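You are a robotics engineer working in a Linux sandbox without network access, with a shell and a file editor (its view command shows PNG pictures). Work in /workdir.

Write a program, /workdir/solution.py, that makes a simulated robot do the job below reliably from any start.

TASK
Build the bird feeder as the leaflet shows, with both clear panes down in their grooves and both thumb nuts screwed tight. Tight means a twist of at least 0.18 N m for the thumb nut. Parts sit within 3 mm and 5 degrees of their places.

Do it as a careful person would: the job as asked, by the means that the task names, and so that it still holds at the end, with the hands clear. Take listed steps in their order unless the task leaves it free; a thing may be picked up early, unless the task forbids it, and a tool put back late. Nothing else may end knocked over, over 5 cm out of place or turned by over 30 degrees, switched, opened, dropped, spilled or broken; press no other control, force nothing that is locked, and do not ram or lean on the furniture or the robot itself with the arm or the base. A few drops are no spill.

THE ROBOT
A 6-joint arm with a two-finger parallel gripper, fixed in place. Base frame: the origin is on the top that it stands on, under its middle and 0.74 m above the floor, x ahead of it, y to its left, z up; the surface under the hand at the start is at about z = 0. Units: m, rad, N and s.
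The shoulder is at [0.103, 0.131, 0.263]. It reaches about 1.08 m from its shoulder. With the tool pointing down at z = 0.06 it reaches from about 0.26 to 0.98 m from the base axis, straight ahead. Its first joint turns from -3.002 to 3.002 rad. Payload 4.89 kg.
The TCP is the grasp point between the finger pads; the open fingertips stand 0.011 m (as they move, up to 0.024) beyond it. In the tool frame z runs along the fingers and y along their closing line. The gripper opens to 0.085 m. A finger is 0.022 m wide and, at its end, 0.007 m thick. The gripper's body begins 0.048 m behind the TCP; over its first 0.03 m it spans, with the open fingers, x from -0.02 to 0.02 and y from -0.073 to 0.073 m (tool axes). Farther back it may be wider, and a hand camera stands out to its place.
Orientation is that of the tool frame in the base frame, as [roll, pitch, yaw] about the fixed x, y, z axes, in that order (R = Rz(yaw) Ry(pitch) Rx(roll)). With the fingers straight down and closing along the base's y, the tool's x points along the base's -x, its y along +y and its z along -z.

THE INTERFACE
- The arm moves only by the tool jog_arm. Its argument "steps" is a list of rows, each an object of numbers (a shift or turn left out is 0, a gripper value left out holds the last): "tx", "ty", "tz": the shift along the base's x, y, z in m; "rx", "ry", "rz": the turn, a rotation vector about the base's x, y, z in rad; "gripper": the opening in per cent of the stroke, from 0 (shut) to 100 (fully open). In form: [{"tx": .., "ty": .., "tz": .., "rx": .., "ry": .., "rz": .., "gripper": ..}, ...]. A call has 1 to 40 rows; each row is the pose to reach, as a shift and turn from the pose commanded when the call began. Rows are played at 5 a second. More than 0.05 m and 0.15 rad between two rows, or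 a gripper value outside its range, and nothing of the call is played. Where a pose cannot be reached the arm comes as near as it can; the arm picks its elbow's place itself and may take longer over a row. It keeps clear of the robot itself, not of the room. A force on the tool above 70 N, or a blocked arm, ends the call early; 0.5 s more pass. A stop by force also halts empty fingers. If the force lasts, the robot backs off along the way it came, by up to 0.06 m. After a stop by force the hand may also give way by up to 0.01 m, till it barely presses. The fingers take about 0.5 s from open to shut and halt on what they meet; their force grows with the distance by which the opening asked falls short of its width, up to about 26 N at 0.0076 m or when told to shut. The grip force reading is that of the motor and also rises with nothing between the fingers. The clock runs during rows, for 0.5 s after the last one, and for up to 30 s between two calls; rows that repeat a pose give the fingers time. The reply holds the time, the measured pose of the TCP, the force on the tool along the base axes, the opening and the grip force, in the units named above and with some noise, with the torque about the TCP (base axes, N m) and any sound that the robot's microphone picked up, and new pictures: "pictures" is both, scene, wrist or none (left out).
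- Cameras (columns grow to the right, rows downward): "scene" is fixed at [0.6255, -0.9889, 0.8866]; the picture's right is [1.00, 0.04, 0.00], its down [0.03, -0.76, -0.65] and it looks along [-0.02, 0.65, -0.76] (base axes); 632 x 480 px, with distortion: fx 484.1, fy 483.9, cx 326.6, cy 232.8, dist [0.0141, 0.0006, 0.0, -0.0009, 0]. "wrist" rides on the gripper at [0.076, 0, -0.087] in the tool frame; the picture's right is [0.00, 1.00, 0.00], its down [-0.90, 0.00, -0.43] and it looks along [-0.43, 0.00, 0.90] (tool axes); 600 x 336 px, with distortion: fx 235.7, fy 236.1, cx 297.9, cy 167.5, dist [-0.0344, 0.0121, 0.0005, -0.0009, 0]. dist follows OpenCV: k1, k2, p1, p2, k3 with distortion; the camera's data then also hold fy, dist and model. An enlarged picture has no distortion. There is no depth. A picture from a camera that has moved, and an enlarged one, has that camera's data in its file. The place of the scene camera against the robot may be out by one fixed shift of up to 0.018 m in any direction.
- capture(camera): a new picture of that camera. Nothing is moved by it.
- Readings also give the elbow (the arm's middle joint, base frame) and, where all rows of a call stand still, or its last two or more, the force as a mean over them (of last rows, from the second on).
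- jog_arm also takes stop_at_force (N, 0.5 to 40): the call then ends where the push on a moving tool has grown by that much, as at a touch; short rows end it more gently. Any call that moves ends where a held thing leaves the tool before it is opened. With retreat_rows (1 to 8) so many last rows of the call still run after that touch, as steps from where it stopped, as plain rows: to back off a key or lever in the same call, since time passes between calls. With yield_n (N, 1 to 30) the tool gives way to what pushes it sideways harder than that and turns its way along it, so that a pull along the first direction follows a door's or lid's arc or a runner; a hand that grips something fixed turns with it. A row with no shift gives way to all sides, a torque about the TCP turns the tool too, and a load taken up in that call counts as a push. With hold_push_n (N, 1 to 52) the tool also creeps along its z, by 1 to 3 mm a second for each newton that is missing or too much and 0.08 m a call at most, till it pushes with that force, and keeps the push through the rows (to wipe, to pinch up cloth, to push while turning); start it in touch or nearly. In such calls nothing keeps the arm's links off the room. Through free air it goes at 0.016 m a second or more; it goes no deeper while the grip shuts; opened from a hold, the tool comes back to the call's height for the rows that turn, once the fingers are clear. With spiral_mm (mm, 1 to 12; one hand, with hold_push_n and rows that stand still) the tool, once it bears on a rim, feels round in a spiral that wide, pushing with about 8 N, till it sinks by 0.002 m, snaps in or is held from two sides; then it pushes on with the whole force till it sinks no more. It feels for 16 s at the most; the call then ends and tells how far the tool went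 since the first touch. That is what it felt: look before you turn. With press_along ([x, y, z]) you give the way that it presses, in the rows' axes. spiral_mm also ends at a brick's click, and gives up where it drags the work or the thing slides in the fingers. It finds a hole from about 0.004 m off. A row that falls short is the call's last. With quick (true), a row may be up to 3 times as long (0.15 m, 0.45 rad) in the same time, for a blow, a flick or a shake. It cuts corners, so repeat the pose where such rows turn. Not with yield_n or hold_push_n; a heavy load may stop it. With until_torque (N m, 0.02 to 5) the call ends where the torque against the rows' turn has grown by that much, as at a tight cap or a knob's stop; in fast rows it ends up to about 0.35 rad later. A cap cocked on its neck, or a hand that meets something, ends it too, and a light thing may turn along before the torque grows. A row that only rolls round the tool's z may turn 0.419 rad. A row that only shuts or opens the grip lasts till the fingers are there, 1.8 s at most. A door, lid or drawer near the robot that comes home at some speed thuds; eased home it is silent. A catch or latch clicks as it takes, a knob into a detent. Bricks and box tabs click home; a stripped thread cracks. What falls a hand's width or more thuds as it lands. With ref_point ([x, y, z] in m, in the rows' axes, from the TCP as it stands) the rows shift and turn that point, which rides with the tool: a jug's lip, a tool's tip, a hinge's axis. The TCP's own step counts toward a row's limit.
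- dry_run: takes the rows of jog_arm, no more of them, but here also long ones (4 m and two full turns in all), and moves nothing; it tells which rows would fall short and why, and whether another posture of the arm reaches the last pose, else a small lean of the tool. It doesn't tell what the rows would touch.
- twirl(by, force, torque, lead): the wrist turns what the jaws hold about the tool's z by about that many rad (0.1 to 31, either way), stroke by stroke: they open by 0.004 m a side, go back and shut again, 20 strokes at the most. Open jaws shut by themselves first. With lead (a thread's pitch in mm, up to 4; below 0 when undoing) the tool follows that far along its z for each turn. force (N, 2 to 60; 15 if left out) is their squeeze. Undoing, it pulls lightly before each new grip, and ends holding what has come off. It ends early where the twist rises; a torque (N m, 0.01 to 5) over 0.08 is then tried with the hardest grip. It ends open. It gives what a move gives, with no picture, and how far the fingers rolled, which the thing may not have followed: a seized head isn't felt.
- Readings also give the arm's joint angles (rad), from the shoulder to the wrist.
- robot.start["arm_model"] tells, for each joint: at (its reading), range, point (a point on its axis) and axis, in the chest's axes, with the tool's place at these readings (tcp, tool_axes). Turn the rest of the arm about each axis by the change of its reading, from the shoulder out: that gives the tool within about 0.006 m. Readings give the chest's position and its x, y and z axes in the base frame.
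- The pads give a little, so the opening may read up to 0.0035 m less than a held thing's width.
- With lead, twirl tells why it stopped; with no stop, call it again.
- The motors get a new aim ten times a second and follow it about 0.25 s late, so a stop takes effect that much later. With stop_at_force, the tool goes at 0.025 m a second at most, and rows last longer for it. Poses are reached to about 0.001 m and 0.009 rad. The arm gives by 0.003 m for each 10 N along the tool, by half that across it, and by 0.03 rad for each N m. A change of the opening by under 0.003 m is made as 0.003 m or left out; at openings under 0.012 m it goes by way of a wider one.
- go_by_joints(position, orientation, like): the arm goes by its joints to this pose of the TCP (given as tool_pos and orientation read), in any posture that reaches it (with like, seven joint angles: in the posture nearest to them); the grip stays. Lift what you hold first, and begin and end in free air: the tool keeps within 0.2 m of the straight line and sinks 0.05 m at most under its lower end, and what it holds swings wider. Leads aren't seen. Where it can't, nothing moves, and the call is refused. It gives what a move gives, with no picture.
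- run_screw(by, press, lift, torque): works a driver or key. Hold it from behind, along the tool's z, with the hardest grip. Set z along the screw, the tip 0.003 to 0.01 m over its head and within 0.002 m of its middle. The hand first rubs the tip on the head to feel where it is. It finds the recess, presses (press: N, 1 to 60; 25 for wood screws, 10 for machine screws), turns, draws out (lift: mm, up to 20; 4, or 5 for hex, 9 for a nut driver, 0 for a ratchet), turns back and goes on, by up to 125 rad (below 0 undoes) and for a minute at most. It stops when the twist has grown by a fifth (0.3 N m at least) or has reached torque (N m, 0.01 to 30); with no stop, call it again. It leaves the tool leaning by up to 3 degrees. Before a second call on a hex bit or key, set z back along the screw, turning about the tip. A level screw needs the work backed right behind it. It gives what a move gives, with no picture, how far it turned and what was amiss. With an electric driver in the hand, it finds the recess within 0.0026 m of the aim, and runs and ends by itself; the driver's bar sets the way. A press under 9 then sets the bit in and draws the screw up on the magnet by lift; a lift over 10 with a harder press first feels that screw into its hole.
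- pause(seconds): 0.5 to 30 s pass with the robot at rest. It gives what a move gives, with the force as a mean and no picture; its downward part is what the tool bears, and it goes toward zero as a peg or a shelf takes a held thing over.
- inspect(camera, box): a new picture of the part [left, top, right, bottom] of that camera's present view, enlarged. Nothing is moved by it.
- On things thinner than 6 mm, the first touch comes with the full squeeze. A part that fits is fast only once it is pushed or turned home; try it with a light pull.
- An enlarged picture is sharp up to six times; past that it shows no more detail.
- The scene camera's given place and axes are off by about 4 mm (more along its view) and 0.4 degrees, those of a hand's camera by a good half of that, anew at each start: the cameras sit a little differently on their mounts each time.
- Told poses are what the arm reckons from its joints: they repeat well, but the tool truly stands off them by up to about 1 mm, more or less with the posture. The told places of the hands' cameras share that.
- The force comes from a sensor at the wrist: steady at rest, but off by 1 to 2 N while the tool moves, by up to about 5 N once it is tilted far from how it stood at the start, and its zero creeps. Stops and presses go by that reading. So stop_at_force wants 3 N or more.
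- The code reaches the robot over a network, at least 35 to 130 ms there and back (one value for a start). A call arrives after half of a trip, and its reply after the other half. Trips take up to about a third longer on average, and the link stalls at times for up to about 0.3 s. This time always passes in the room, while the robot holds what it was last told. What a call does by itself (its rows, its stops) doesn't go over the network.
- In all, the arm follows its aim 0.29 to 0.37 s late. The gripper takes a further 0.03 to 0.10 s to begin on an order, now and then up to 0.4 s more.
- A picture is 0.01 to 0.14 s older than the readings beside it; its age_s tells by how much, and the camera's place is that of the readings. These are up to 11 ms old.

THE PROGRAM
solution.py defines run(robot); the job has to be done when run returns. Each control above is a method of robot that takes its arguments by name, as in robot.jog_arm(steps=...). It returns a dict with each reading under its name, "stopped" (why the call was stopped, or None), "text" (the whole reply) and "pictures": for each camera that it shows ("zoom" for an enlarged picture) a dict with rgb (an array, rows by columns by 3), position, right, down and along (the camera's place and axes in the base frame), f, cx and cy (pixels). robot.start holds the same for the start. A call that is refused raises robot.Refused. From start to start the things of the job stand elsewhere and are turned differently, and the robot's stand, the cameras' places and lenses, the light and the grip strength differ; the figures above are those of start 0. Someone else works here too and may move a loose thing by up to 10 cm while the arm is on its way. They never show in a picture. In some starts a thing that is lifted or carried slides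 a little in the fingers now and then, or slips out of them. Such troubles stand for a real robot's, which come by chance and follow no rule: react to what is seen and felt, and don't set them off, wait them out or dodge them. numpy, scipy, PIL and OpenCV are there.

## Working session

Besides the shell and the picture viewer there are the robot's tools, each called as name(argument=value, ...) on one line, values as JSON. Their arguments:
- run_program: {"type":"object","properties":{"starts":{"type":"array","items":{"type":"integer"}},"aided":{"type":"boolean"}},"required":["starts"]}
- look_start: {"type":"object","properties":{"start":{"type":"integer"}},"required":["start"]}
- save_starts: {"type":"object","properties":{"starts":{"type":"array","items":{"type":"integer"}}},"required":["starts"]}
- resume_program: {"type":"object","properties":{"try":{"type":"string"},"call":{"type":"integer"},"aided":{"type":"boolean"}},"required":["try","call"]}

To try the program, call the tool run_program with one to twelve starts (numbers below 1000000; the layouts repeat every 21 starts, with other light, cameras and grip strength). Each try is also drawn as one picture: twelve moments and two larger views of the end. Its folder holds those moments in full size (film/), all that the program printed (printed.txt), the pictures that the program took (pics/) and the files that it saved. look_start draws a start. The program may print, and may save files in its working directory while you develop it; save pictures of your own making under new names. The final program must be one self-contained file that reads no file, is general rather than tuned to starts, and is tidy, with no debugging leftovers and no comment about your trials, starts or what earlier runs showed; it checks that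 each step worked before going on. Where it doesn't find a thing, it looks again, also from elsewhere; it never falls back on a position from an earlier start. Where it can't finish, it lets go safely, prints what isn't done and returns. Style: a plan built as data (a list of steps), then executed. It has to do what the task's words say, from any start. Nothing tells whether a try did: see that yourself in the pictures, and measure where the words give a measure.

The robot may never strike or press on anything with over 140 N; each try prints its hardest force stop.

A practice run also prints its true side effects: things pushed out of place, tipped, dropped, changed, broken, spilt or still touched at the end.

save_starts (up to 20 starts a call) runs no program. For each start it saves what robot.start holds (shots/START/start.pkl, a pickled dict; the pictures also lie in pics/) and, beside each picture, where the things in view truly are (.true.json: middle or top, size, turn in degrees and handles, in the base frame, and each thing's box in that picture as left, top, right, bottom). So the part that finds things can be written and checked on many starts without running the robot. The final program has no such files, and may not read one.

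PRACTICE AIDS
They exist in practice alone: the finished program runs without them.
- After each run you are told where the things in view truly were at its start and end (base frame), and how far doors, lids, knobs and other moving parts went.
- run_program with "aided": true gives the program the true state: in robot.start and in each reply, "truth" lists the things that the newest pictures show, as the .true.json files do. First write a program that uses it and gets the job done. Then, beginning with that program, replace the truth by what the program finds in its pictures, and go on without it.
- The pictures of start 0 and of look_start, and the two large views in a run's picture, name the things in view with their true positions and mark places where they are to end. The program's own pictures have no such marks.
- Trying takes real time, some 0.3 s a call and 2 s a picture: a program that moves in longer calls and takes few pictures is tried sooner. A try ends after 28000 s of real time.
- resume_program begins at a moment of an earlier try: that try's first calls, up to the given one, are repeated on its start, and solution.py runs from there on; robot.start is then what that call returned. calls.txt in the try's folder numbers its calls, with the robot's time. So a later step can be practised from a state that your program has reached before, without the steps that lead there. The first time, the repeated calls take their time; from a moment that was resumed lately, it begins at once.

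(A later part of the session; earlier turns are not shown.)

```bash
cd /workdir; cat src/50_bench.py src/55_plan.py src/60_routes.py
```

```text
# ---------------------------------------------------------------- what stands where

@dataclass(eq=False)
class Thing:
    kind: Kind
    local: np.ndarray           # its pose on its carrier
    carrier: "Thing" = None     # the holder or the feeder floor that it moves with; None on the table

    @property
    def T(self):
        return self.carrier.T @ self.local if self.carrier else self.local

    @property
    def place(self):
        return self.T[:3, 3]

    def put(self, T, carrier=None):
        self.local, self.carrier = inverse(carrier.T) @ T if carrier else T, carrier


def filled(kind):
    """The shape of a kind together with what it holds."""
    shape = Shape((kind.holds[0][0] if kind.holds else kind).shape.colour).add(kind.shape, np.eye(4))
    for part, T in kind.holds:
        shape.add(part.shape, T)
    return shape


class Bench:
    """All that has been found on the table."""

    def __init__(self):
        self.pedestal = Thing(PEDESTAL, np.eye(4))
        self.things = [self.pedestal]

    def add(self, kind, T):
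        thing = Thing(kind, T)
        self.things += [thing] + [Thing(part, local, thing) for part, local in kind.holds]
        return thing

    def all(self, kind):
        return [thing for thing in self.things if thing.kind is kind]

    def load(self, carrier):
        return [thing for thing in self.things if thing.carrier is carrier]

    def solids(self, without=()):
        return np.concatenate([thing.kind.shape.solids_at(thing.T) for thing in self.things if thing not in without])

    def vacant(self, shape, T, without=()):
        """Whether the shape at T keeps off the places of the things that stand on the table."""
        own = shape.footprint(T)
        others = [t.kind.shape.footprint(t.T) for t in self.things[1:] if not t.carrier and t not in without]
        return all(cv2.intersectConvexConvex(own, other)[0] < 0.2 * min(map(cv2.contourArea, (own, other)))
                   for other in others)

    def room(self, points, radii=0.0, without=(), far=0.03):
        """How far balls around the points keep from everything on the table, up to `far`."""
        radii = np.broadcast_to(radii, len(points))
        for thing in self.things:
            if thing not in without:
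                shape, local = thing.kind.shape, apply(inverse(thing.T), points)
                outside = np.maximum(shape.bounds[0] - local, local - shape.bounds[1]).max(1)
                near = outside - radii < far
                if near.any():
                    gaps = np.maximum(distances(local[near], shape.solids), outside[near])
                    far = min(far, np.min(gaps - radii[near]))
        return far

    def hand_room(self, T, gap, without=()):
        """The room around hand and arm; the fingertips may come closer to what lies under them."""
        stance = Posture(T)
        if not stance:
            return -1.0
        skin = hand_shape(round(gap / MM)).skin
        points = apply(T, skin) + np.outer(skin[:, 2] > 5 * MM, UP) * 5 * MM
        centres, radii = stance.balls()
        return min(points[:, 2].min(), np.min(centres[:, 2] - radii), self.room(points, 0.0, without),
                   self.room(centres, radii, (self.pedestal, *without)))


# ---------------------------------------------------------------- the leaflet's steps

@dataclass
class Step:
    """A part and its place on the feeder floor, in mm and degrees."""
    kind: Kind
    place: tuple            # x, y, z and turn
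    entry: float            # height of the part where it first meets what guides it
    rolls: tuple = (0,)     # how it may be rolled about its length while it is set down

    @property
    def seat(self):
        return flat(*np.multiply(self.place[:3], MM), self.place[3] * DEG)

    @property
    def settings(self):
        """The poses in which the part may be let go of."""
        return [self.seat @ pose(UP * (4 * MM + self.kind.width / 2 * abs(math.sin(roll * DEG))), rot((roll * DEG, 0, 0)))
                @ pose(UP * -4 * MM) for roll in self.rolls]

    @property
    def travel(self):
        return (self.entry - self.place[2]) * MM


def pair(kind, x, y, z, turn, entry):
    return [Step(kind, (x, y, z, turn), entry), Step(kind, (-x, -y, z, turn + 180), entry)]


PLAN = [Step(WEDGE, (0, 0, 18, 0), 24, rolls=(7, -7)),      # upright, the hand's camera would meet a rod
        *pair(PERCH, 0, 85, 31, 0, 42),
        *pair(DISH, 127.8, -45, 8, 0, 18),
        *pair(PEG, 128, 45, 5, 0, 18),
        *pair(ROLL, 128, 45, 18, 0, 85),
        *pair(GABLE, 70, 0, 18, 90, 169),
        *pair(PANE, 0, 36, 33, 0, 115),
        Step(ROOF, (0, 0, 89.7, 0), 131),
        *pair(WASHER, 70, 0, 147.7, 0, 169),
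        *pair(NUT, 70, 0, 156.7, 0, 169)]


# ---------------------------------------------------------------- ways and grips

LEANS = np.array([0, 10, -10, 20, -20, 30, -30, 38, -38, 46, -46]) * DEG
HOVER = 12 * MM


def within_reach(T):
    """T, drawn in or pushed out just so far that the arm can stand there."""
    out = unit((T[:3, 3] - PIVOT) * [1, 1, 0])
    out *= 1 if Posture(T).spare <= 0 else -1
    return next((U for U in (shifted(T, out * far) for far in np.arange(0, 0.25, 0.01)) if Posture(U)), T)


def sweep(A, B, height):
    """Level poses round the robot from over A to over B, with the last joint turning the way that is open to it."""
    ends, leans = [], []
    for T in (A, B):
        stance, out = Posture(T), T[:3, 3] - PIVOT
        about = stance.swing - stance.roll
        facing = about + wrap(math.atan2(-T[0, 1], T[1, 1]) - about)
        ends.append(np.array([math.atan2(out[1], out[0]), math.hypot(*out[:2]), facing]))
        leans.append(pose(turn=rot(-UP * facing) @ T[:3, :3]))
    strides = 0.035 / max(ends[0][1], ends[1][1]), 0.035, 0.13
    count = int(max(*abs(ends[1] - ends[0]) / strides, apart(*leans)[1] / 0.1)) + 1
    for share in np.linspace(0, 1, count + 1):
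        angle, radius, facing = ends[0] + (ends[1] - ends[0]) * share
        yield within_reach(flat(*(PIVOT + heading(angle) * radius)[:2], height, facing) @ between(*leans, share))


def route(bench, A, B, gap, held, lowest):
    """Up from A, across as low as is clear, and down to B; None if there is no such way."""
    without = (held,) if held else ()
    load = apply(held.local, held.kind.shape.skin) if held else None

    def clear(start, poses, margin):
        roll = Posture(start).roll
        for T in poses:
            roll, before = Posture(T).roll, roll
            if abs(roll - before) > 1 or bench.hand_room(T, gap, without) < margin:
                return False
            if held and bench.room(apply(T, load), 0.0, without) < margin:
                return False
        return True

    for height in np.arange(max(min(A[2, 3], B[2, 3]), lowest), 0.46, 0.02):
        level = list(sweep(A, B, height))
        level = [level[0]] + [T for U, V in zip(level, level[1:]) for T in straight(U, V, 0.04)]
        up, down = straight(A, level[0], 0.03), straight(level[-1], B, 0.03)
        if clear(level[0], level, 18 * MM) and clear(A, up, 1 * MM) and clear(level[-1], down, 1 * MM):
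            return [level[0], *level, level[-1], B]
    return None


def grip_pose(kind, lean, offset):
    """The tool in the frame of a part that it holds with that lean, so far behind the part's middle."""
    corner = 7 * MM * np.clip(lean / (20 * DEG), -1, 1)
    H = hand((-offset, 0, kind.tips + (11 * MM - abs(corner)) * abs(math.sin(lean))), 0, lean)
    return shifted(H, -H[:3, :3] @ (corner, 0, tip_of(kind.width)))


@dataclass
class Transfer:
    """How a part is taken and set down."""
    turn: np.ndarray        # turns the part's frame into the one that the grip is laid out in
    inhand: np.ndarray      # that frame in the tool's
    opening: float
    way: np.ndarray         # the direction from which the hand comes, and in which the part is lifted
    seat: np.ndarray        # where that frame is set down, on its carrier
    release: float          # the opening at letting go
    cost: float

    def take(self, part):
        return part.T @ self.turn @ inverse(self.inhand)


def stances(bench, kind, poses, without, ways):
    """For tool poses at a part: the cost, the index, the opening and the way in of each that has room."""
    found = []
    for index, T in enumerate(poses):
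        options = []
        for play in (16 * MM, 9 * MM) if Posture(T) else ():
            gap = kind.width + play
            for slant, way in enumerate(ways(T)):
                room = bench.hand_room(T, gap, without)
                for back in (0.03, 0.06):
                    room = room > 0 and min(room, bench.hand_room(shifted(T, way * back), gap, without))
                if room > 2 * MM:
                    options.append((0.8 * max(6 - room / MM, 0) + (play < 10 * MM) + slant, index, gap, way))
                    break
            if options and options[0][0] < 1:
                break
        if options:
            cost, *rest = min(options, key=lambda option: option[0])
            found.append((cost + Posture(T).strain(), *rest))
    return found


def transfers(bench, part, carrier, seats, leans=LEANS):
    """Ways to bring a part to one of the seats on the carrier, the easiest first."""
    kind, found = part.kind, []
    turns = [flat(yaw=yaw) for yaw in np.linspace(0, 2 * math.pi, 2 if kind.turns else 24, endpoint=False)]
    rim = [T for T in turns if abs((part.T @ T)[2, 1]) < 0.3]
    for lean in leans:
        effort = abs(lean) / (10 * DEG)
        if found and effort > min(transfer.cost for transfer in found) + 1:
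            break
        for offset in kind.offsets:
            grip = grip_pose(kind, lean, offset)
            takes = [part.T @ turn @ grip for turn in rim]
            picks = stances(bench, kind, takes, (), lambda T: [UP] + [-T[:3, 2]] * (not part.carrier))
            ends = [seat @ turn for seat in seats for turn in turns] if picks else []
            puts = [(carrier.T if carrier else np.eye(4)) @ end @ grip for end in ends]
            for put_cost, j, release, _ in stances(bench, kind, puts, (part,), lambda T: [UP]):
                for take_cost, i, opening, way in picks:
                    if kind.turns != 1 or np.allclose(rim[i], turns[j % 2]):
                        twist = abs(Posture(takes[i]).roll - Posture(puts[j]).roll)
                        cost = effort + take_cost + put_cost + 0.2 * twist
                        found.append(Transfer(rim[i], inverse(grip), opening, way, ends[j], release, cost))
    return sorted(found, key=lambda transfer: transfer.cost)
```

```bash
cd /workdir; cat src/70_survey.py src/80_build.py exp/dev_tail.py dev/mk.py
```

```text
# ---------------------------------------------------------------- getting to know the table

KIT = ((ROOF, 1), (STAND, 1), (PEG_BLOCK, 1), (PERCH_RACK, 1), (DISH, 2), (ROLL, 2), (WEDGE, 1), (NUT, 2), (WASHER, 2))
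# Where the hand looks from, in the feeder floor's frame: x, y, the way it faces, and whether the floor is enlarged.
LOOKOUTS = ((0, -0.09, 90, True), (-0.2, -0.2, 90, False), (0.22, -0.2, 90, False), (-0.07, 0, 0, True),
            (0.2, 0.03, -90, False), (0, 0.06, -90, True), (-0.24, 0, -90, False))
MORE_LOOKOUTS = ((0.3, -0.15, 0), (0.3, 0.1, -30), (0, -0.22, -45), (-0.25, -0.15, -135), (-0.25, 0.12, 135))
HIGH = 0.3
LYING_FLAT = np.array([10 * MM, 10 * MM, 0.1 * MM, 0.02 * DEG, 0.02 * DEG, 3 * DEG])
AS_SEEN = np.array([3 * MM, 3 * MM, 0.5 * MM, 0.1 * DEG, 0.1 * DEG, 2 * DEG])


def levelled(T):
    return flat(T[0, 3], T[1, 3], 0, yaw_of(T))


def sure(found):
    return found.match > 0.42 and found.score > 1.15


class Scout:
    """Gets the hand about, and keeps the bench true to what the cameras show."""

    def __init__(self, robot):
        self.arm, self.bench = Arm(robot), Bench()

    @property
    def floor(self):
        return self.bench.all(FLOOR)[0]

    @property
    def held(self):
        return next(iter(self.bench.load(self.arm)), None)

    def go(self, *poses, **how):
        if not self.arm.move(*poses, **how):
            raise Trouble(f"the arm stopped: {self.arm.stopped}")

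    def travel(self, goal, opening=None, lowest=0.21):
        gap = max(self.arm.gap, opening or 0)
        path = route(self.bench, self.arm.aim, goal, gap, self.held, 0.0 if self.held else lowest)
        if not path:
            raise Trouble("no clear way for the arm")
        self.go(*path, opening=opening)

    def look_from(self, position, facing, lowest=0.21):
        """A wrist view from about that place, or None if the hand can't get there."""
        for turn in (0, 20, -20, 45, -45):
            T = within_reach(hand(position, facing + turn * DEG))
            if self.bench.hand_room(T, STROKE) > 20 * MM:
                self.travel(T, None if self.held else STROKE, lowest)
                return self.arm.look()
        return None

    def find_floor(self):
        """The feeder floor's rough pose, its x pointing away from the robot."""
        here = Posture(self.arm.T).swing
        for swing in (None, 0.7, -0.5, 0, 1.4, -1.2):
            if swing is not None:
                self.look_from(PIVOT * [1, 1, 0] + heading(here + swing) * 0.5 + UP * HIGH, here + swing + 0.3, HIGH)
            for camera in ("scene", "wrist"):
                view = self.arm.look(camera)
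                fits = search(FLOOR.shape, 2, [view], PEDESTAL.shape.solids, view.on_level(view.size / 2, 0)[0], 0.6)
                if fits and fits[0].match > 0.55 and fits[0].colour > 0.8:
                    T = fits[0].T
                    return T if T[:3, 0] @ (T[:3, 3] - PIVOT) > 0 else T @ flat(yaw=math.pi)
        raise Trouble("the feeder floor is nowhere to be seen")

    def look_round(self, F):
        """Looks over the table and fits the wrist camera's seat on the feeder floor. None if that didn't fit."""
        views, close = [], []
        for x, y, facing, enlarge in LOOKOUTS:
            view = self.look_from(apply(F, (x, y, HIGH)), yaw_of(F) + facing * DEG, HIGH)
            if view and enlarge:
                if not close:
                    fits = search(FLOOR.shape, 2, [view], NO_SOLIDS, F[:3, 3], 0.15)
                    F = aligned(fits[0].T, F, 2) if fits else F
                close.append(self.arm.look_closer(view, apply(F, FLOOR.shape.skin)))
            views += [view] if view else []
        for reach in (8 * MM, 2 * MM):
            F = levelled(fit(FLOOR.shape, F, views + close, LYING_FLAT, reach, mount=self.arm.mounts["wrist"]).T)
        if len(close) < 2 or min(fit(FLOOR.shape, F, [view], AS_SEEN / 10, 1 * MM).match for view in close) < 0.65:
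            self.arm.mounts["wrist"].twist = np.zeros(6)
            return None
        self.bench.add(FLOOR, F)
        return views

    def find_leaflet(self, views):
        F, best = self.floor.T, None
        for side, x in ((side, x) for side in (0, math.pi) for x in (0, 0.16, -0.16)):
            found = match_near(LEAFLET.shape, np.eye(4), yaw_of(F) + side + np.arange(-30, 31, 5) * DEG, views,
                               self.bench.solids(), apply(F @ flat(yaw=side), (x, 0.19, 0)), 0.11)
            if self.bench.vacant(LEAFLET.shape, found.T) and (not best or found.match > best.match):
                best = found
            if best and best.match > 0.52:
                break
        if best and best.match > 0.45:
            self.bench.add(LEAFLET, best.T)

    def take_stock(self, views):
        """Adds what the views show of the kit, and returns the names of what is still missing."""
        if not self.bench.all(LEAFLET):
            self.find_leaflet(views)
        for kind, count in KIT:
            if len(self.bench.all(kind)) < count:
                shape = filled(kind)
                for found in search(shape, kind.turns, views, self.bench.solids(), self.floor.place, 0.68,
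                                    most=3 + 3 * count):
                    if sure(found) and len(self.bench.all(kind)) < count and self.bench.vacant(shape, found.T):
                        self.bench.add(kind, found.T)
        return [kind.name for kind, count in ((LEAFLET, 1), *KIT) if len(self.bench.all(kind)) < count]

    def survey(self):
        self.go(within_reach(shifted(self.arm.aim, UP * max(HIGH - self.arm.aim[2, 3], 0))))
        views = next(filter(None, (self.look_round(self.find_floor()) for _ in range(3))), None)
        if not views:
            raise Trouble("the views of the feeder floor don't agree")
        missing, F = self.take_stock(views), self.floor.T
        if missing:
            views += filter(None, [self.look_from(apply(F, (x, y, HIGH)), yaw_of(F) + facing * DEG, HIGH)
                                   for x, y, facing in MORE_LOOKOUTS])
            missing = self.take_stock(views)
        if missing:
            print("Not seen so far:", ", ".join(missing))

    def group(self, thing):
        """A thing on the table together with what it carries, and their joint shape."""
        things = [thing] + self.bench.load(thing)
        shape = Shape(thing.kind.shape.colour if len(things) == 1 else filled(thing.kind).colour)
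        for member in things:
            shape.add(member.kind.shape, inverse(thing.T) @ member.T)
        if shape.colour not in shape.paint:
            shape.colour = thing.kind.shape.colour
        return things, shape

    def find_again(self, thing):
        """Searches from above for a thing that is no longer where it was."""
        things, shape = self.group(thing)
        place, facing, views = thing.place.copy(), Posture(self.arm.T).swing, []
        for turn, radius in ((0, 0.14), (80, 0.14), (-80, 0.3), (150, 0.7)):
            way = facing + turn * DEG
            views += filter(None, [self.look_from(place * [1, 1, 0] - heading(way) * 0.05 + UP * 0.26, way)])
            for found in search(shape, thing.kind.turns, views, self.bench.solids(things), place, radius):
                if sure(found) and self.bench.vacant(shape, found.T, things):
                    thing.put(aligned(found.T, thing.T, thing.kind.turns))
                    return
        raise Trouble(f"the {thing.kind.name} is nowhere to be seen")

    def sight(self, part):
        """Refits a part, and its holder, in a new view. False if it is not where it was."""
        wide = self.arm.look()
        views = [wide, self.arm.look_closer(wide, apply(part.T, part.kind.shape.skin))]
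        base = part.carrier or part
        things, shape = self.group(base)
        others = self.bench.solids(things)
        found = match_near(shape, np.eye(4), [yaw_of(base.T)], views[:1], others, base.place * [1, 1, 0], 12 * MM)
        if not sure(found):
            return False
        base.put(found.T)
        freedom = np.array([4 * MM, 1 * MM, 0.3 * MM, 1.5 * DEG, 0.3 * DEG, 1 * DEG]) if part.carrier else AS_SEEN
        found = fit(part.kind.shape, part.T, views, freedom, 4 * MM, self.bench.solids([part]))
        part.put(found.T, part.carrier)
        return found.match > 0.35


# ---------------------------------------------------------------- building

IN_HAND = np.array([2 * MM, 0.5 * MM, 1.5 * MM, 0.5 * DEG, 2 * DEG, 0.5 * DEG])
SEATED = np.array([2 * MM, 2 * MM, 2 * MM, 2 * DEG, 2 * DEG, 2 * DEG])
FEELS = [(0, 0), (0, 0), (1, 0), (-1, 0), (0, 1), (0, -1), (1.3, 1.3), (-1.3, -1.3), (1.3, -1.3), (-1.3, 1.3)]


class Builder(Scout):
    """Takes the parts and puts them in their places."""

    def top(self, things):
        return max(apply(thing.T, thing.kind.shape.skin)[:, 2].max() for thing in things)

    def over(self, part, transfer):
        """The tool on its way in to a part, with the fingertips above it and above what stands with it."""
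        take = transfer.take(part)
        near = self.group(part.carrier)[0] if part.carrier not in (None, self.floor) else [part]
        rise = self.top(near) + 15 * MM - (part.place[2] + part.kind.tips)
        return shifted(take, transfer.way * rise / transfer.way[2])

    def approach(self, part, choose):
        """Brings the open hand over a part, wherever that now is, and returns how it is to be taken."""
        for _ in range(6):
            transfer, before = choose(part), part.T
            self.travel(self.over(part, transfer), transfer.opening)
            if not self.sight(part):
                self.find_again(part.carrier or part)
            elif apart(before, part.T)[0] < 4 * MM:
                return transfer
        raise Trouble(f"the {part.kind.name} doesn't stay in sight")

    def pick(self, part, transfer):
        arm, kind, take, over = self.arm, part.kind, transfer.take(part), self.over(part, transfer)
        self.go(over)
        if not arm.move(take, step=5 * MM, stop_at_force=6):
            self.go(over)
            raise Trouble(f"the fingers met something on their way to the {kind.name}")
        arm.grip(0.0)
        if not -4.5 * MM < arm.gap - kind.width < 2 * MM:
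            gap = arm.gap
            arm.grip(transfer.opening)
            self.go(over)
            raise Trouble(f"the fingers shut to {gap / MM:.0f} mm instead of on the {kind.name}")
        depth = self.top([part.carrier]) - part.place[2] if part.carrier else 0.0
        T = part.T @ transfer.turn if kind.turns != 1 else part.T
        local = inverse(arm.T) @ T
        part.put(arm.T @ shifted(local, (0, -local[1, 3], 0)), arm)
        lifted = shifted(arm.aim, UP * (depth + 5 * MM))
        self.go(lifted, shifted(lifted, transfer.way * 25 * MM), step=15 * MM)

    def measure(self, step):
        """Fits the feeder floor and the held part in the same views; returns the floor's pose as seen from here."""
        part, arm, floor = self.held, self.arm, self.floor
        wide = arm.look()
        target = apply(floor.T @ shifted(step.seat, UP * step.travel), part.kind.shape.skin * [1, 1, 0])
        views = [wide, arm.look_closer(wide, np.vstack([target, apply(part.T, part.kind.shape.skin)]))]
        seen = fit(FLOOR.shape, floor.T, views, AS_SEEN, 4 * MM, self.bench.solids([floor]))
        grip = pose((0, 0, tip_of(part.kind.width) - 6 * MM))
        shape = Shape().add(part.kind.shape, inverse(grip) @ part.local)
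        found = fit(shape, arm.T @ grip, views, IN_HAND, 4 * MM, self.bench.solids([part]))
        part.put(found.T @ inverse(grip) @ part.local, arm)
        floor.put(levelled(seen.T))
        return seen.T

    def insert(self, step, transfer):
        part, arm = self.held, self.arm
        for nudge in FEELS:
            F = self.measure(step)
            seat = F @ transfer.seat
            seat = aligned(seat, part.T, 0) if not part.kind.turns else seat if part.kind.turns == 2 else F @ step.seat
            goal = shifted(seat @ inverse(part.local), F[:3, :2] @ nudge * 0.8 * MM)
            self.go(shifted(goal, UP * (step.travel + 3 * MM)))
            arm.move(shifted(goal, -UP * (6 if arm.learning else 1.5) * MM), step=2.5 * MM if step.travel < 0.03 else 5 * MM, stop_at_force=8)
            short = arm.T[2, 3] - goal[2, 3]
            if short < 3 * MM or part.kind is NUT:
                return
            self.go(shifted(goal, UP * (step.travel + HOVER)), step=10 * MM)
        raise Trouble(f"the {part.kind.name} doesn't go into its place")

    def let_go(self, opening, carrier):
        part, arm = self.held, self.arm
        part.put(part.T, carrier)
        arm.grip(opening)
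        self.go(shifted(arm.aim, UP * (self.top([part]) + 20 * MM - part.place[2] - part.kind.tips)), step=15 * MM)

    def check(self, part, step):
        """Fits a part that has been let go of, and tells how far it is off its place."""
        wide, floor = self.arm.look(), self.floor
        views = [wide, self.arm.look_closer(wide, apply(part.T, part.kind.shape.skin))]
        part.put(aligned(floor.T @ step.seat, part.T, part.kind.turns), floor)
        seen = fit(FLOOR.shape, floor.T, views, AS_SEEN, 4 * MM, self.bench.solids([floor]))
        floor.put(levelled(seen.T))
        found = fit(part.kind.shape, seen.T @ part.local, views, SEATED, 4 * MM, self.bench.solids([part]))
        part.local = inverse(seen.T) @ found.T
        return found.match, *apart(part.local, aligned(step.seat, part.local, part.kind.turns))

    def screw(self):
        for _ in range(6):
            reply = self.arm.note(self.arm.robot.twirl(by=25.0, force=30, torque=0.25, lead=1.25))
            if reply["stopped"] or "rose" in reply["text"]:
                break

    def do(self, step):
        def choose(part):
            options = transfers(self.bench, part, self.floor, step.settings)
            if not options:
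                raise Trouble(f"no grip reaches the {part.kind.name}")
            return options[0]

        loose = [part for part in self.bench.all(step.kind) if part.carrier is not self.floor]
        part = min(loose, key=lambda part: np.linalg.norm(part.place - self.floor.place))
        transfer = self.approach(part, choose)
        self.pick(part, transfer)
        self.travel(shifted(self.floor.T @ transfer.seat @ inverse(transfer.inhand), UP * (step.travel + HOVER)))
        self.insert(step, transfer)
        if step.kind is NUT:
            self.screw()
        self.let_go(transfer.release, self.floor)
        self.check(part, step)


# ======================================================================== development only
import pickle, time, sys, traceback, base64
np.set_printoptions(precision=1, suppress=True, linewidth=200)
LOG, TRACE, CALLS, STATES = [], open('trace.txt', 'w'), [0], {}
KINDS = {k.name: k for k in list(globals().values()) if isinstance(k, Kind)}
def say(*a):
    print(*a, file=TRACE); TRACE.flush()
def brief(T):
    return '%s %s' % (T[:3, 3] * 1000, np.round(rotvec(T[:3, :3]) / DEG, 2).tolist())
class Rec:
    def __init__(self, robot): self.robot, self.start, self.arm, self.b, self.tag = robot, robot.start, None, None, ''
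    def __getattr__(self, name):
        def call(**kw):
            CALLS[0] += 1
            r = getattr(self.robot, name)(**kw)
            for c, p in (r.get('pictures') or {}).items():
                p = dict(p); rgb = p.pop('rgb'); p['png'] = cv2.imencode('.webp', np.ascontiguousarray(rgb), [cv2.IMWRITE_WEBP_QUALITY, 97])[1]
                LOG.append(dict(tag=self.tag, call=CALLS[0], cam=kw.get('camera'), zoom=c == 'zoom', pic=p, T=self.b.arm.T, gap=self.b.arm.gap, truth=r.get('truth'), world=world(self.b), twist=self.b.arm.mounts['wrist'].twist))
                say('   #%d pic %d %s' % (CALLS[0], len(LOG) - 1, c))
            if 'tool_pos' in r:
                opts = {k: v for k, v in kw.items() if k != 'steps'}
                last = kw['steps'][-1] if 'steps' in kw else {}
                say('   #%d %s n=%d %s d=%s -> t=%.0f at %s F=%s tq=%s gap=%.1f g=%.0f %s %s' % (CALLS[0], name, len(kw.get('steps', [])), opts or '', np.array([last.get(k, 0) for k in ('tx', 'ty', 'tz')]) * 1000, r['time'], np.array(r['tool_pos']) * 1000, np.array(r['contact_force']), np.round(r['wrist_torque'], 2).tolist(), r['finger_gap'] * 1000, r['gripper_force'], r['stopped'] or '',
                    ' | '.join(x for x in r['text'].split('\n') if x.split(':')[0] not in ('time', 'tool_pos', 'orientation', 'contact_force', 'wrist_torque', 'finger_gap', 'gripper_force', 'joint angles', 'elbow', 'chest position', 'chest axes'))[:400]))
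            return r
        return call
def world(b):
    th = b.bench.things
    return [(t.kind.name, t.local.copy(), -2 if t.carrier is b.arm else th.index(t.carrier) if t.carrier else -1) for t in th]
def restore(b, state):
    b.bench.things = [Thing(KINDS[n], T) for n, T, c in state['world']]
    b.bench.pedestal = b.bench.things[0]
    for t, (n, T, c) in zip(b.bench.things, state['world']):
        t.carrier = b.arm if c == -2 else None if c == -1 else b.bench.things[c]
    for k, (told, twist) in state['mounts'].items():
        b.arm.mounts[k] = Mount(told); b.arm.mounts[k].twist = twist
    b.arm.aim, b.arm.moves = state['aim'], 8
def traced(cls, name):
    f = getattr(cls, name)
    def g(self, *a, **k):
        say(' > %s %s' % (name, ' '.join(getattr(getattr(x, 'kind', None), 'name', '') for x in a)))
        old, self.arm.robot.tag = self.arm.robot.tag, name
        try:
            r = f(self, *a, **k)
        except Trouble as e:
            say(' ! %s: %s' % (name, e)); raise
        finally:
            self.arm.robot.tag = old
        if name == 'check': say(' < check', r, brief(a[0].local))
        if name == 'approach': say(' < approach cost %.1f inhand %s open %.0f' % (r.cost, brief(r.inhand), r.opening * 1000))
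        return r
    setattr(cls, name, g)
for _n in TRACED:
    traced(Builder, _n)
_fit = fit
def fit(shape, T, views, freedom, reach=4 * MM, others=(), mount=None, level=False):
    r = _fit(shape, T, views, freedom, reach, others, mount, level)
    who = sys._getframe(1).f_code.co_name
    if who not in ('match_near', 'fit'):
        say('   fit[%s] %s m=%.2f n=%d moved %s' % (who, 'floor' if shape is FLOOR.shape else '', r.match, r.count, brief(inverse(T) @ r.T)))
    return r
_sure = sure
def sure(f):
    if sys._getframe(1).f_code.co_name != 'take_stock': say('   sure? %.2f+%.2f at %s' % (f.match, f.colour, f.T[:3, 3] * 1000))
    return _sure(f)
Arm.learning = LEARNING
def run(robot):
    rec = Rec(robot)
    if RESUME:
        state = pickle.loads(base64.b64decode(RESUME)); CALLS[0] = state['call']
        rec.start = dict(rec.start if 'tool_pos' in rec.start else state['last'], pictures=state['pics'])
    rec.b = b = Builder(rec)
    pics = {c: {k: v for k, v in p.items() if k != 'rgb'} for c, p in rec.start['pictures'].items()}
    try:
        if RESUME: restore(b, state)
        else: b.survey()
        for i, step in list(enumerate(PLAN))[state['step'] if RESUME else 0:UPTO]:
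            say('STEP', i, step.kind.name, 'call', CALLS[0])
            last = dict(tool_pos=b.arm.T[:3, 3], orientation=Rotation.from_matrix(b.arm.T[:3, :3]).as_euler('xyz'), finger_gap=b.arm.gap, stopped=None, contact_force=b.arm.force)
            STATES[i] = dict(step=i, call=CALLS[0], world=world(b), aim=b.arm.aim, last=last, pics=pics, mounts={k: (m.told, m.twist) for k, m in b.arm.mounts.items()})
            b.do(step)
    except Exception as e:
        traceback.print_exc(file=TRACE); print('FAILED', repr(e))
    finally:
        TRACE.flush()
        pickle.dump(dict(log=LOG, states=STATES, world=world(b), mounts={k: (m.told, m.twist) for k, m in b.arm.mounts.items()}), open('log.pkl', 'wb'))
"""mk.py [upto=N] [learn=1] [resume=runs/X:step] -> builds a development solution.py"""
import sys, glob, pickle, base64
o=dict(a.split('=') for a in sys.argv[1:]); res=''
if 'resume' in o:
    d,i=o['resume'].split(':'); st=pickle.load(open(d+'/log.pkl','rb'))['states'][int(i)]
    res=base64.b64encode(pickle.dumps(st)).decode(); print('resume at call',st['call'])
src=''.join(open(f).read() for f in sorted(glob.glob('/workdir/src/*.py')))
import re
tr=[n for n in ('survey','look_round','take_stock','find_again','approach','sight','pick','measure','insert','let_go','check','screw','recover','restage','press','set_down','tighten','find_fallen','feel_in','attempt') if re.search(r'def %s\(self'%n,src)]
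open('/workdir/solution.py','w').write(src+f"\nUPTO={o.get('upto',99)}\nLEARNING={o.get('learn',0)}\nRESUME={res!r}\nTRACED={tr}\n"+open('/workdir/exp/dev_tail.py').read())
```

```bash
cd /workdir; ls runs/011_start0; wc runs/011_start0/trace.txt; cut -c1-260 runs/011_start0/trace.txt | sed -n '1,175p'
```

```text
calls.txt
film
film.png
log.pkl
pics
printed.txt
solution.py
trace.txt
  355  6450 36847 runs/011_start0/trace.txt
 > survey 
   #1 jog_arm n=2  d=[0. 0. 0.] -> t=1 at [565.7 -23.8 331.9] F=[ 0.   0.  -0.2] tq=[0.0, 0.0, 0.0] gap=85.1 g=0  mean force: [0.0, 0.0, 0.01] | joints allow a turn about the tool's z of: [3.316, -2.618]
   #2 pic 0 scene
 > look_round 
   #3 jog_arm n=15  d=[ -87.5 -307.9  -31.9] -> t=7 at [ 477.8 -331.7  300. ] F=[0.5 0.4 0.2] tq=[-0.05, 0.08, -0.01] gap=85.1 g=0  mean force: [0.02, -0.07, -0.06] | joints allow a turn about the tool's z of: [4.538, -1.396]
   #4 pic 1 wrist
   #5 pic 2 zoom
   #6 jog_arm n=12  d=[-199.4  109.8   -0. ] -> t=11 at [ 278.6 -221.9  300.3] F=[ 0.2  0.1 -0.3] tq=[-0.02, 0.03, -0.01] gap=85.1 g=0  mean force: [-0.21, 0.27, -0.26] | joints allow a turn about the tool's z of: [4.887, -1.047]
   #7 pic 3 wrist
   #8 jog_arm n=17  d=[ 243.8 -342.    -0.1] -> t=15 at [ 522.5 -563.6  299.8] F=[-0.4  0.3  0. ] tq=[-0.05, -0.04, 0.01] gap=85.1 g=0  mean force: [0.1, 0.03, -0.05] | joints allow a turn about the tool's z of: [4.712, -1.222]
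   #9 pic 4 wrist
   #10 jog_arm n=18  d=[ -5.5 352.1   0. ] -> t=20 at [ 516.8 -211.8  300.1] F=[ 0.5 -0.3 -0.4] tq=[0.04, 0.05, -0.02] gap=85.1 g=0  joints allow a turn about the tool's z of: [2.793, -3.316]
   #11 pic 5 wrist
   #12 pic 6 zoom
   #13 jog_arm n=18  d=[ 181.2 -202.4   -0. ] -> t=24 at [ 698.1 -414.4  299.8] F=[-0.1  0.5 -0.4] tq=[-0.08, -0.01, -0.02] gap=85.1 g=0  mean force: [-0.11, 0.32, -0.27] | joints allow a turn about the tool's z of: [1.222, -4.712]
   #14 pic 7 wrist
   #15 jog_arm n=13  d=[-91.7 180.3   0. ] -> t=27 at [ 606.6 -233.6  300. ] F=[ 0.3 -0.1  0. ] tq=[0.02, 0.04, 0.0] gap=85.1 g=0  mean force: [0.02, 0.12, -0.15] | joints allow a turn about the tool's z of: [1.047, -4.887]
   #16 pic 8 wrist
   #17 pic 9 zoom
   #18 jog_arm n=12  d=[-188.2  160.6   -0. ] -> t=30 at [418.5 -73.2 299.8] F=[ 0.3 -0.1  0. ] tq=[0.04, 0.05, -0.02] gap=85.1 g=0  mean force: [-0.15, 0.19, -0.2] | joints allow a turn about the tool's z of: [1.047, -4.887]
   #19 pic 10 wrist
   fit[look_round] floor m=0.91 n=10813 moved [-1.2  0.4 -0. ] [-0.01, -0.01, 0.86]
   fit[look_round] floor m=0.91 n=10813 moved [ 0. -0. -0.] [-0.01, -0.01, -0.0]
   fit[<genexpr>] floor m=0.93 n=1118 moved [ 0. -0. -0.] [-0.0, -0.0, 0.03]
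   fit[<genexpr>] floor m=0.93 n=1140 moved [0. 0. 0.] [-0.0, -0.0, -0.05]
   fit[<genexpr>] floor m=0.93 n=1165 moved [-0.  -0.1  0. ] [-0.0, 0.0, 0.02]
 > take_stock 
STEP 0 seed wedge call 19
 > approach seed wedge 
   #20 jog_arm n=22  d=[-151.7 -165.8 -236.1] -> t=66 at [ 266.6 -238.9   64.2] F=[ 0.4 -0.2  0.1] tq=[0.01, 0.06, 0.0] gap=56.0 g=0  joints allow a turn about the tool's z of: [3.316, -2.618]
 > sight seed wedge
   #21 pic 11 wrist
   #22 pic 12 zoom
   sure? 1.00+0.96 at [ 280.7 -256.1    0. ]
   fit[sight]  m=1.00 n=290 moved [0.3 0.  0.6] [0.01, 0.01, 0.02]
 < approach cost 0.1 inhand [-22.    0.   26.3] [0.0, 180.0, 0.0] open 56
 > pick seed wedge 
   #23 jog_arm n=2  d=[-0.1  0.2  0.5] -> t=67 at [ 266.6 -238.8   64.2] F=[0.  0.  0.2] tq=[-0.02, 0.01, 0.0] gap=56.0 g=0  joints allow a turn about the tool's z of: [3.316, -2.618]
   #24 jog_arm n=9 {'stop_at_force': 6} d=[  0.    0.  -37.5] -> t=69 at [ 266.6 -238.6   27.1] F=[0.  0.4 0.3] tq=[-0.07, 0.0, 0.01] gap=56.0 g=0  joints allow a turn about the tool's z of: [3.316, -2.618]
   #25 jog_arm n=2  d=[0. 0. 0.] -> t=70 at [ 266.6 -238.7   27.1] F=[0.  0.5 0. ] tq=[-0.08, 0.0, 0.01] gap=40.0 g=26  mean force: [0.03, 0.28, 0.42] | joints allow a turn about the tool's z of: [3.316, -2.618]
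   #26 jog_arm n=4  d=[ 0.  0. 30.] -> t=72 at [ 266.5 -238.9   57.2] F=[-0.1 -0.1 -1.1] tq=[0.01, -0.01, -0.02] gap=40.0 g=26  joints allow a turn about the tool's z of: [3.316, -2.618]
   #27 jog_arm n=21  d=[275.4 -12.6   7.6] -> t=77 at [ 542.  -251.8   64.8] F=[ 0.2  0.4 -0.3] tq=[-0.06, 0.04, 0.0] gap=40.0 g=26  joints allow a turn about the tool's z of: [2.793, -3.142]
 > insert seed wedge 
 > measure seed wedge
   #28 pic 13 wrist
   #29 pic 14 zoom
   fit[measure] floor m=0.93 n=544 moved [-0.  -0.1  0.2] [-0.04, -0.03, 0.01]
   fit[measure]  m=0.97 n=142 moved [ 0.1  0.2 -0.5] [0.09, -0.12, 0.24]
   #30 jog_arm n=2  d=[-0.2 -0.1 -9.1] -> t=78 at [ 541.8 -251.5   55.6] F=[ 0.2  0.1 -0.7] tq=[0.0, 0.03, 0.0] gap=40.0 g=25  joints allow a turn about the tool's z of: [2.793, -3.142]
   #31 jog_arm n=8 {'stop_at_force': 8} d=[ -0.  -0. -15.] -> t=80 at [ 541.9 -251.6   47.4] F=[0.3 0.3 0.4] tq=[-0.04, 0.06, 0.01] gap=40.0 g=26 stopped in row 7: the force on the tool changed by as much as was asked; the commanded pose now lies on the row's 
 > let_go  feeder floor
   #32 jog_arm n=2  d=[0. 0. 0.] -> t=82 at [ 542.  -251.6   47.3] F=[0.5 0.  0.6] tq=[-0.01, 0.09, 0.01] gap=56.3 g=0  mean force: [0.21, 0.22, 0.32] | joints allow a turn about the tool's z of: [2.793, -3.142]
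   #33 jog_arm n=4  d=[ 0.   0.  42.4] -> t=83 at [ 541.7 -251.3   90.2] F=[ 0.   0.3 -0.6] tq=[-0.03, -0.01, -0.03] gap=56.3 g=0  joints allow a turn about the tool's z of: [2.793, -3.142]
 > check seed wedge seed wedge
   #34 pic 15 wrist
   #35 pic 16 zoom
   fit[check] floor m=0.89 n=731 moved [0.  0.1 0.4] [-0.07, -0.11, -0.07]
   fit[check]  m=0.99 n=240 moved [-0.3 -0.5  1.2] [-0.12, 0.17, 0.31]
 < check (0.9916666666666667, np.float64(0.0012855499531758232), np.float64(0.006493125063203995)) [-0.3 -0.5 19.2] [-0.12, 0.17, 0.31]
STEP 1 perch call 35
 > approach perch 
   #36 jog_arm n=17  d=[ -52.4 -214.   -24.4] -> t=88 at [ 489.5 -465.9   65.2] F=[-0.1 -0.2  0. ] tq=[0.02, -0.02, 0.01] gap=28.5 g=0  joints allow a turn about the tool's z of: [3.316, -2.618]
 > sight perch
   #37 pic 17 wrist
   #38 pic 18 zoom
   sure? 0.97+0.94 at [ 475.8 -482.8    0. ]
   fit[sight]  m=0.97 n=252 moved [ 0.3 -0.   0.2] [0.01, 0.13, -0.03]
 < approach cost 0.1 inhand [ 0.   0.  22.6] [0.0, 180.0, 0.0] open 28
 > pick perch 
   #39 jog_arm n=2  d=[-0.2  0.4  0.5] -> t=89 at [ 489.5 -465.8   65.4] F=[0.  0.2 0.2] tq=[-0.04, 0.0, 0.0] gap=28.5 g=0  joints allow a turn about the tool's z of: [3.316, -2.618]
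   #40 jog_arm n=7 {'stop_at_force': 6} d=[  0.    0.  -29.2] -> t=91 at [ 489.7 -465.2   36.6] F=[0.3 0.3 0.4] tq=[-0.06, 0.04, 0.0] gap=28.5 g=0  joints allow a turn about the tool's z of: [3.316, -2.618]
   #41 jog_arm n=2  d=[0. 0. 0.] -> t=92 at [ 489.9 -465.2   36.9] F=[ 0.3 -0.1  0.6] tq=[-0.04, -0.04, 0.01] gap=12.2 g=26  mean force: [0.07, 0.17, 0.71] | joints allow a turn about the tool's z of: [3.316, -2.618]
   #42 jog_arm n=4  d=[ 0.   0.  37.1] -> t=94 at [ 489.3 -464.7   73.9] F=[ 0.2 -0.1 -1. ] tq=[0.01, 0.03, -0.01] gap=12.2 g=26  joints allow a turn about the tool's z of: [3.316, -2.618]
   #43 jog_arm n=20  d=[136.3 247.8   2.7] -> t=99 at [ 625.1 -217.2   76.4] F=[-0.2 -0.3  0.3] tq=[0.02, -0.03, 0.01] gap=12.2 g=25  joints allow a turn about the tool's z of: [2.618, -3.316]
 > insert perch 
 > measure perch
   #44 pic 19 wrist
   #45 pic 20 zoom
   fit[measure] floor m=0.88 n=793 moved [-0.2  0.   0.4] [-0.03, -0.05, 0.11]
   fit[measure]  m=0.85 n=130 moved [ 0.3 -0.2 -0.5] [-0.01, -0.18, -0.15]
   #46 jog_arm n=2  d=[ 0.6 -0.1 -9. ] -> t=100 at [ 625.6 -217.4   67.1] F=[0.2 0.4 0.2] tq=[-0.06, 0.03, 0.01] gap=12.2 g=26  joints allow a turn about the tool's z of: [2.618, -3.316]
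   #47 jog_arm n=9 {'stop_at_force': 8} d=[  0.1  -0.  -19.9] -> t=102 at [ 626.3 -217.7   52.6] F=[-0.5  0.1  0.3] tq=[-0.07, -0.05, -0.02] gap=12.2 g=26 stopped in row 9: the force on the tool changed by as much as was asked; the commanded pose now lies on t
 > let_go  feeder floor
   #48 jog_arm n=2  d=[0. 0. 0.] -> t=104 at [ 626.3 -217.6   52.6] F=[0.3 0.  0.3] tq=[-0.01, 0.03, 0.01] gap=27.5 g=0  mean force: [-0.09, 0.06, 0.25] | joints allow a turn about the tool's z of: [2.618, -3.316]
   #49 jog_arm n=4  d=[ 0.   0.  34.1] -> t=105 at [ 626.1 -217.3   87.3] F=[ 0.3  0.3 -0.8] tq=[-0.04, 0.06, -0.02] gap=27.5 g=0  joints allow a turn about the tool's z of: [2.618, -3.316]
 > check perch perch
   #50 pic 21 wrist
   #51 pic 22 zoom
   fit[check] floor m=0.87 n=1044 moved [-0.   0.2  0.7] [0.0, -0.06, -0.08]
   fit[check]  m=0.97 n=252 moved [-0.1  0.3  2.1] [-0.03, 1.63, 0.05]
 < check (0.9682539682539683, np.float64(0.0021440243502423204), np.float64(0.02844282042506615)) [-0.1 85.3 33.1] [-0.03, 1.63, 0.05]
STEP 2 perch call 51
 > approach perch 
   #52 jog_arm n=20  d=[-164.  -282.5  -21.4] -> t=110 at [ 462.4 -500.1   65.4] F=[ 0.1  0.  -0.2] tq=[-0.01, 0.0, 0.01] gap=27.5 g=0  joints allow a turn about the tool's z of: [3.491, -2.618]
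 > sight perch
   #53 pic 23 wrist
   #54 pic 24 zoom
   sure? 0.95+0.95 at [ 475.8 -482.4    0. ]
   fit[sight]  m=0.97 n=252 moved [0.3 0.3 0.2] [-0.06, 0.11, 0.02]
 < approach cost 0.1 inhand [ 0.   0.  22.6] [0.0, 180.0, 0.0] open 28
 > pick perch 
   #55 jog_arm n=2  d=[-0.5  0.4  0.4] -> t=112 at [ 462.5 -499.9   65.5] F=[-0.2 -0.3  0.3] tq=[0.03, -0.04, 0.0] gap=27.5 g=0  joints allow a turn about the tool's z of: [3.491, -2.618]
   #56 jog_arm n=7 {'stop_at_force': 6} d=[  0.    0.  -29.1] -> t=114 at [ 462.  -499.7   36.5] F=[ 0.1 -0.3  0.2] tq=[0.03, 0.01, 0.01] gap=27.5 g=0  joints allow a turn about the tool's z of: [3.491, -2.618]
   #57 jog_arm n=2  d=[0. 0. 0.] -> t=115 at [ 462.  -499.7   36.6] F=[ 0.2 -0.4  0.3] tq=[0.03, 0.03, 0.0] gap=12.2 g=26  mean force: [0.09, -0.3, 0.54] | joints allow a turn about the tool's z of: [3.491, -2.618]
   #58 jog_arm n=4  d=[ 0.   0.  37.1] -> t=116 at [ 461.9 -499.6   73.7] F=[ 0.  -0.4 -1. ] tq=[0.06, 0.0, -0.03] gap=12.2 g=26  joints allow a turn about the tool's z of: [3.491, -2.618]
   #59 jog_arm n=10  d=[ 26.9 182.1   2.8] -> t=119 at [ 488.7 -317.1   76.1] F=[-0.2  0.3  0. ] tq=[-0.05, -0.02, 0.01] gap=12.2 g=26  joints allow a turn about the tool's z of: [2.967, -2.967]
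 > insert perch 
 > measure perch
   #60 pic 25 wrist
   #61 pic 26 zoom
   fit[measure] floor m=0.90 n=763 moved [ 0.1 -0.   0.2] [-0.03, -0.02, 0.07]
   fit[measure]  m=0.94 n=130 moved [ 0.3 -0.1 -1.2] [-0.0, -0.23, -0.09]
   #62 jog_arm n=2  d=[  0.5  -0.6 -10. ] -> t=120 at [ 488.8 -318.3   67.2] F=[0.3 0.1 0.3] tq=[-0.01, 0.05, 0.0] gap=12.2 g=26  joints allow a turn about the tool's z of: [2.967, -2.967]
   #63 jog_arm n=10 {'stop_at_force': 8} d=[  0.1   0.  -20.1] -> t=123 at [ 489.4 -318.2   52.6] F=[-0.4  0.1  1.2] tq=[-0.04, -0.06, 0.01] gap=12.2 g=26 stopped in row 9: the force on the tool changed by as much as was asked; the commanded pose now lies on t
 > let_go  feeder floor
   #64 jog_arm n=2  d=[0. 0. 0.] -> t=124 at [ 489.4 -318.2   52.6] F=[-0.2  0.3  0.5] tq=[-0.03, -0.02, 0.01] gap=27.5 g=0  mean force: [-0.13, 0.14, 0.47] | joints allow a turn about the tool's z of: [2.967, -2.967]
   #65 jog_arm n=4  d=[ 0.   0.  34.1] -> t=125 at [ 489.  -317.9   86.5] F=[ 0.   0.  -0.9] tq=[0.0, -0.02, -0.01] gap=27.5 g=0  joints allow a turn about the tool's z of: [2.967, -2.967]
 > check perch perch
   #66 pic 27 wrist
   #67 pic 28 zoom
   fit[check] floor m=0.86 n=1041 moved [-0.  -0.1  0.3] [-0.01, -0.01, 0.05]
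   fit[check]  m=0.98 n=252 moved [-0.2  0.2  1.8] [-0.02, 1.31, -0.05]
 < check (0.9801587301587301, np.float64(0.0017781707654106593), np.float64(0.02285024771360985)) [ -0.2 -84.8  32.8] [-0.02, 1.31, -0.05]
STEP 3 water dish call 67
 > approach water dish 
   #68 jog_arm n=18  d=[-197.9  171.   -15.1] -> t=132 at [ 290.6 -146.8   71.6] F=[0.1 0.5 0.5] tq=[-0.09, 0.0, 0.02] gap=65.6 g=0  joints allow a turn about the tool's z of: [3.491, -2.443]
 > sight water dish
   #69 pic 29 wrist
   #70 pic 30 zoom
   sure? 0.95+0.97 at [ 291.6 -146.8   -0. ]
   fit[sight]  m=0.95 n=266 moved [ 0.1 -0.1 -0.3] [0.0, 0.01, -0.0]
 < approach cost 1.0 inhand [-6.9  0.  40.3] [0.0, 170.0, 0.0] open 66
 > pick water dish 
   #71 jog_arm n=2  d=[ 0.8 -0.1 -0.3] -> t=134 at [ 291.4 -146.8   71.6] F=[-0.3  0.4  0.6] tq=[-0.06, -0.05, 0.01] gap=65.6 g=0  joints allow a turn about the tool's z of: [3.491, -2.443]
   #72 jog_arm n=8 {'stop_at_force': 6} d=[  0.    0.  -30.6] -> t=136 at [ 291.9 -147.5   40.6] F=[-0.2  0.4  0.5] tq=[-0.06, -0.03, 0.02] gap=65.6 g=0  joints allow a turn about the tool's z of: [3.491, -2.443]
   #73 jog_arm n=2  d=[0. 0. 0.] -> t=138 at [ 292.  -147.6   40.7] F=[-0.5  0.8  0.3] tq=[-0.11, -0.07, 0.0] gap=49.6 g=25  mean force: [-0.33, 0.39, 0.79] | joints allow a turn about the tool's z of: [3.491, -2.443]
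   #74 jog_arm n=4  d=[ 0.  0. 30.] -> t=139 at [ 291.8 -147.    70.5] F=[-0.2  0.  -0.7] tq=[-0.01, -0.02, -0.02] gap=49.6 g=25  joints allow a turn about the tool's z of: [3.491, -2.443]
   #75 jog_arm n=23  d=[ 305.2 -249.8    0.3] -> t=145 at [ 597.4 -396.8   70.9] F=[-0.3  0.4 -0.4] tq=[-0.07, -0.03, 0.01] gap=49.6 g=26  joints allow a turn about the tool's z of: [3.316, -2.618]
 > insert water dish 
 > measure water dish
   #76 pic 31 wrist
   #77 pic 32 zoom
   fit[measure] floor m=0.90 n=453 moved [ 0.1 -0.   0.2] [-0.0, 0.01, -0.12]
   fit[measure]  m=0.95 n=250 moved [ 0.   0.1 -0.2] [0.09, 0.12, 0.01]
   #78 jog_arm n=2  d=[ 0.  -0.5 -9. ] -> t=146 at [ 597.3 -398.    61.8] F=[-0.3  0.1 -0.1] tq=[-0.01, -0.07, 0.0] gap=49.6 g=26  joints allow a turn about the tool's z of: [3.316, -2.618]
   #79 jog_arm n=9 {'stop_at_force': 8} d=[ -0.    0.1 -19. ] -> t=149 at [ 597.5 -397.7   47.1] F=[-0.2  0.3  0.4] tq=[-0.02, -0.03, -0.01] gap=49.6 g=25 stopped in row 9: the force on the tool changed by as much as was asked; the commanded pose now lies on t
 > let_go  feeder floor
   #80 jog_arm n=2  d=[0. 0. 0.] -> t=150 at [ 597.5 -397.7   47. ] F=[-0.1  0.1  0.4] tq=[-0.01, -0.02, 0.0] gap=65.9 g=0  mean force: [-0.01, 0.14, 0.41] | joints allow a turn about the tool's z of: [3.316, -2.618]
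   #81 jog_arm n=4  d=[ 0.   0.  35.6] -> t=151 at [ 597.7 -397.8   82.3] F=[-0.1  0.4 -0.6] tq=[-0.06, 0.0, -0.02] gap=65.9 g=0  joints allow a turn about the tool's z of: [3.316, -2.618]
 > check water dish water dish
   #82 pic 33 wrist
   #83 pic 34 zoom
   fit[check] floor m=0.90 n=436 moved [0.2 0.  0.2] [0.01, -0.01, 0.02]
   fit[check]  m=0.97 n=258 moved [ 0.2 -0.2 -1.5] [-0.36, 0.25, 0.0]
 < check (0.9689922480620154, np.float64(0.0015482168346590487), np.float64(0.007618195016977264)) [128.1 -45.1   6.5] [-0.42, 0.15, 30.15]
STEP 4 water dish call 83
 > approach water dish 
   #84 jog_arm n=25  d=[-400.2  117.3  -12.6] -> t=159 at [ 196.9 -279.8   70.3] F=[-0.2  0.1  0.1] tq=[-0.02, -0.01, 0.0] gap=65.9 g=0  joints allow a turn about the tool's z of: [2.793, -3.316]
 > sight water dish
   #85 pic 35 wrist
   #86 pic 36 zoom
   sure? 0.96+0.83 at [ 197.8 -281.4   -0. ]
   fit[sight]  m=0.90 n=288 moved [ 0.1 -0.1 -0.2] [-0.01, 0.01, 0.0]
 < approach cost 0.2 inhand [ 0.   0.  39.3] [0.0, 180.0, 0.0] open 66
 > pick water dish 
   #87 jog_arm n=2  d=[ 0.7 -1.3 -0.3] -> t=161 at [ 198.1 -281.8   69.3] F=[-0.2 -0.1 -0.1] tq=[-0.01, -0.02, 0.0] gap=65.9 g=0  joints allow a turn about the tool's z of: [2.793, -3.316]
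   #88 jog_arm n=8 {'stop_at_force': 6} d=[  0.    0.  -30.6] -> t=163 at [ 198.  -281.9   38.7] F=[ 0.2 -0.2  0. ] tq=[0.02, 0.04, 0.0] gap=65.9 g=0  joints allow a turn about the tool's z of: [2.793, -3.316]
   #89 jog_arm n=2  d=[0. 0. 0.] -> t=164 at [ 198.  -281.6   38.9] F=[0.1 0.2 0. ] tq=[-0.04, 0.03, 0.01] gap=49.9 g=25  mean force: [0.06, 0.33, 0.34] | joints allow a turn about the tool's z of: [2.793, -3.316]
   #90 jog_arm n=4  d=[ 0.  0. 30.] -> t=166 at [ 197.9 -281.5   69.2] F=[-0.2  0.1 -1.3] tq=[-0.03, -0.03, -0.01] gap=49.9 g=25  joints allow a turn about the tool's z of: [2.793, -3.316]
   #91 jog_arm n=21  d=[319.9 143.8   0.3] -> t=171 at [ 517.8 -137.7   68.9] F=[ 0.   0.3 -0.3] tq=[-0.04, 0.0, 0.0] gap=49.9 g=25  joints allow a turn about the tool's z of: [2.618, -3.316]
 > insert water dish 
 > measure water dish
   #92 pic 37 wrist
   #93 pic 38 zoom
   fit[measure] floor m=0.86 n=221 moved [-0.1  0.2  0.3] [-0.01, 0.01, 0.17]
```

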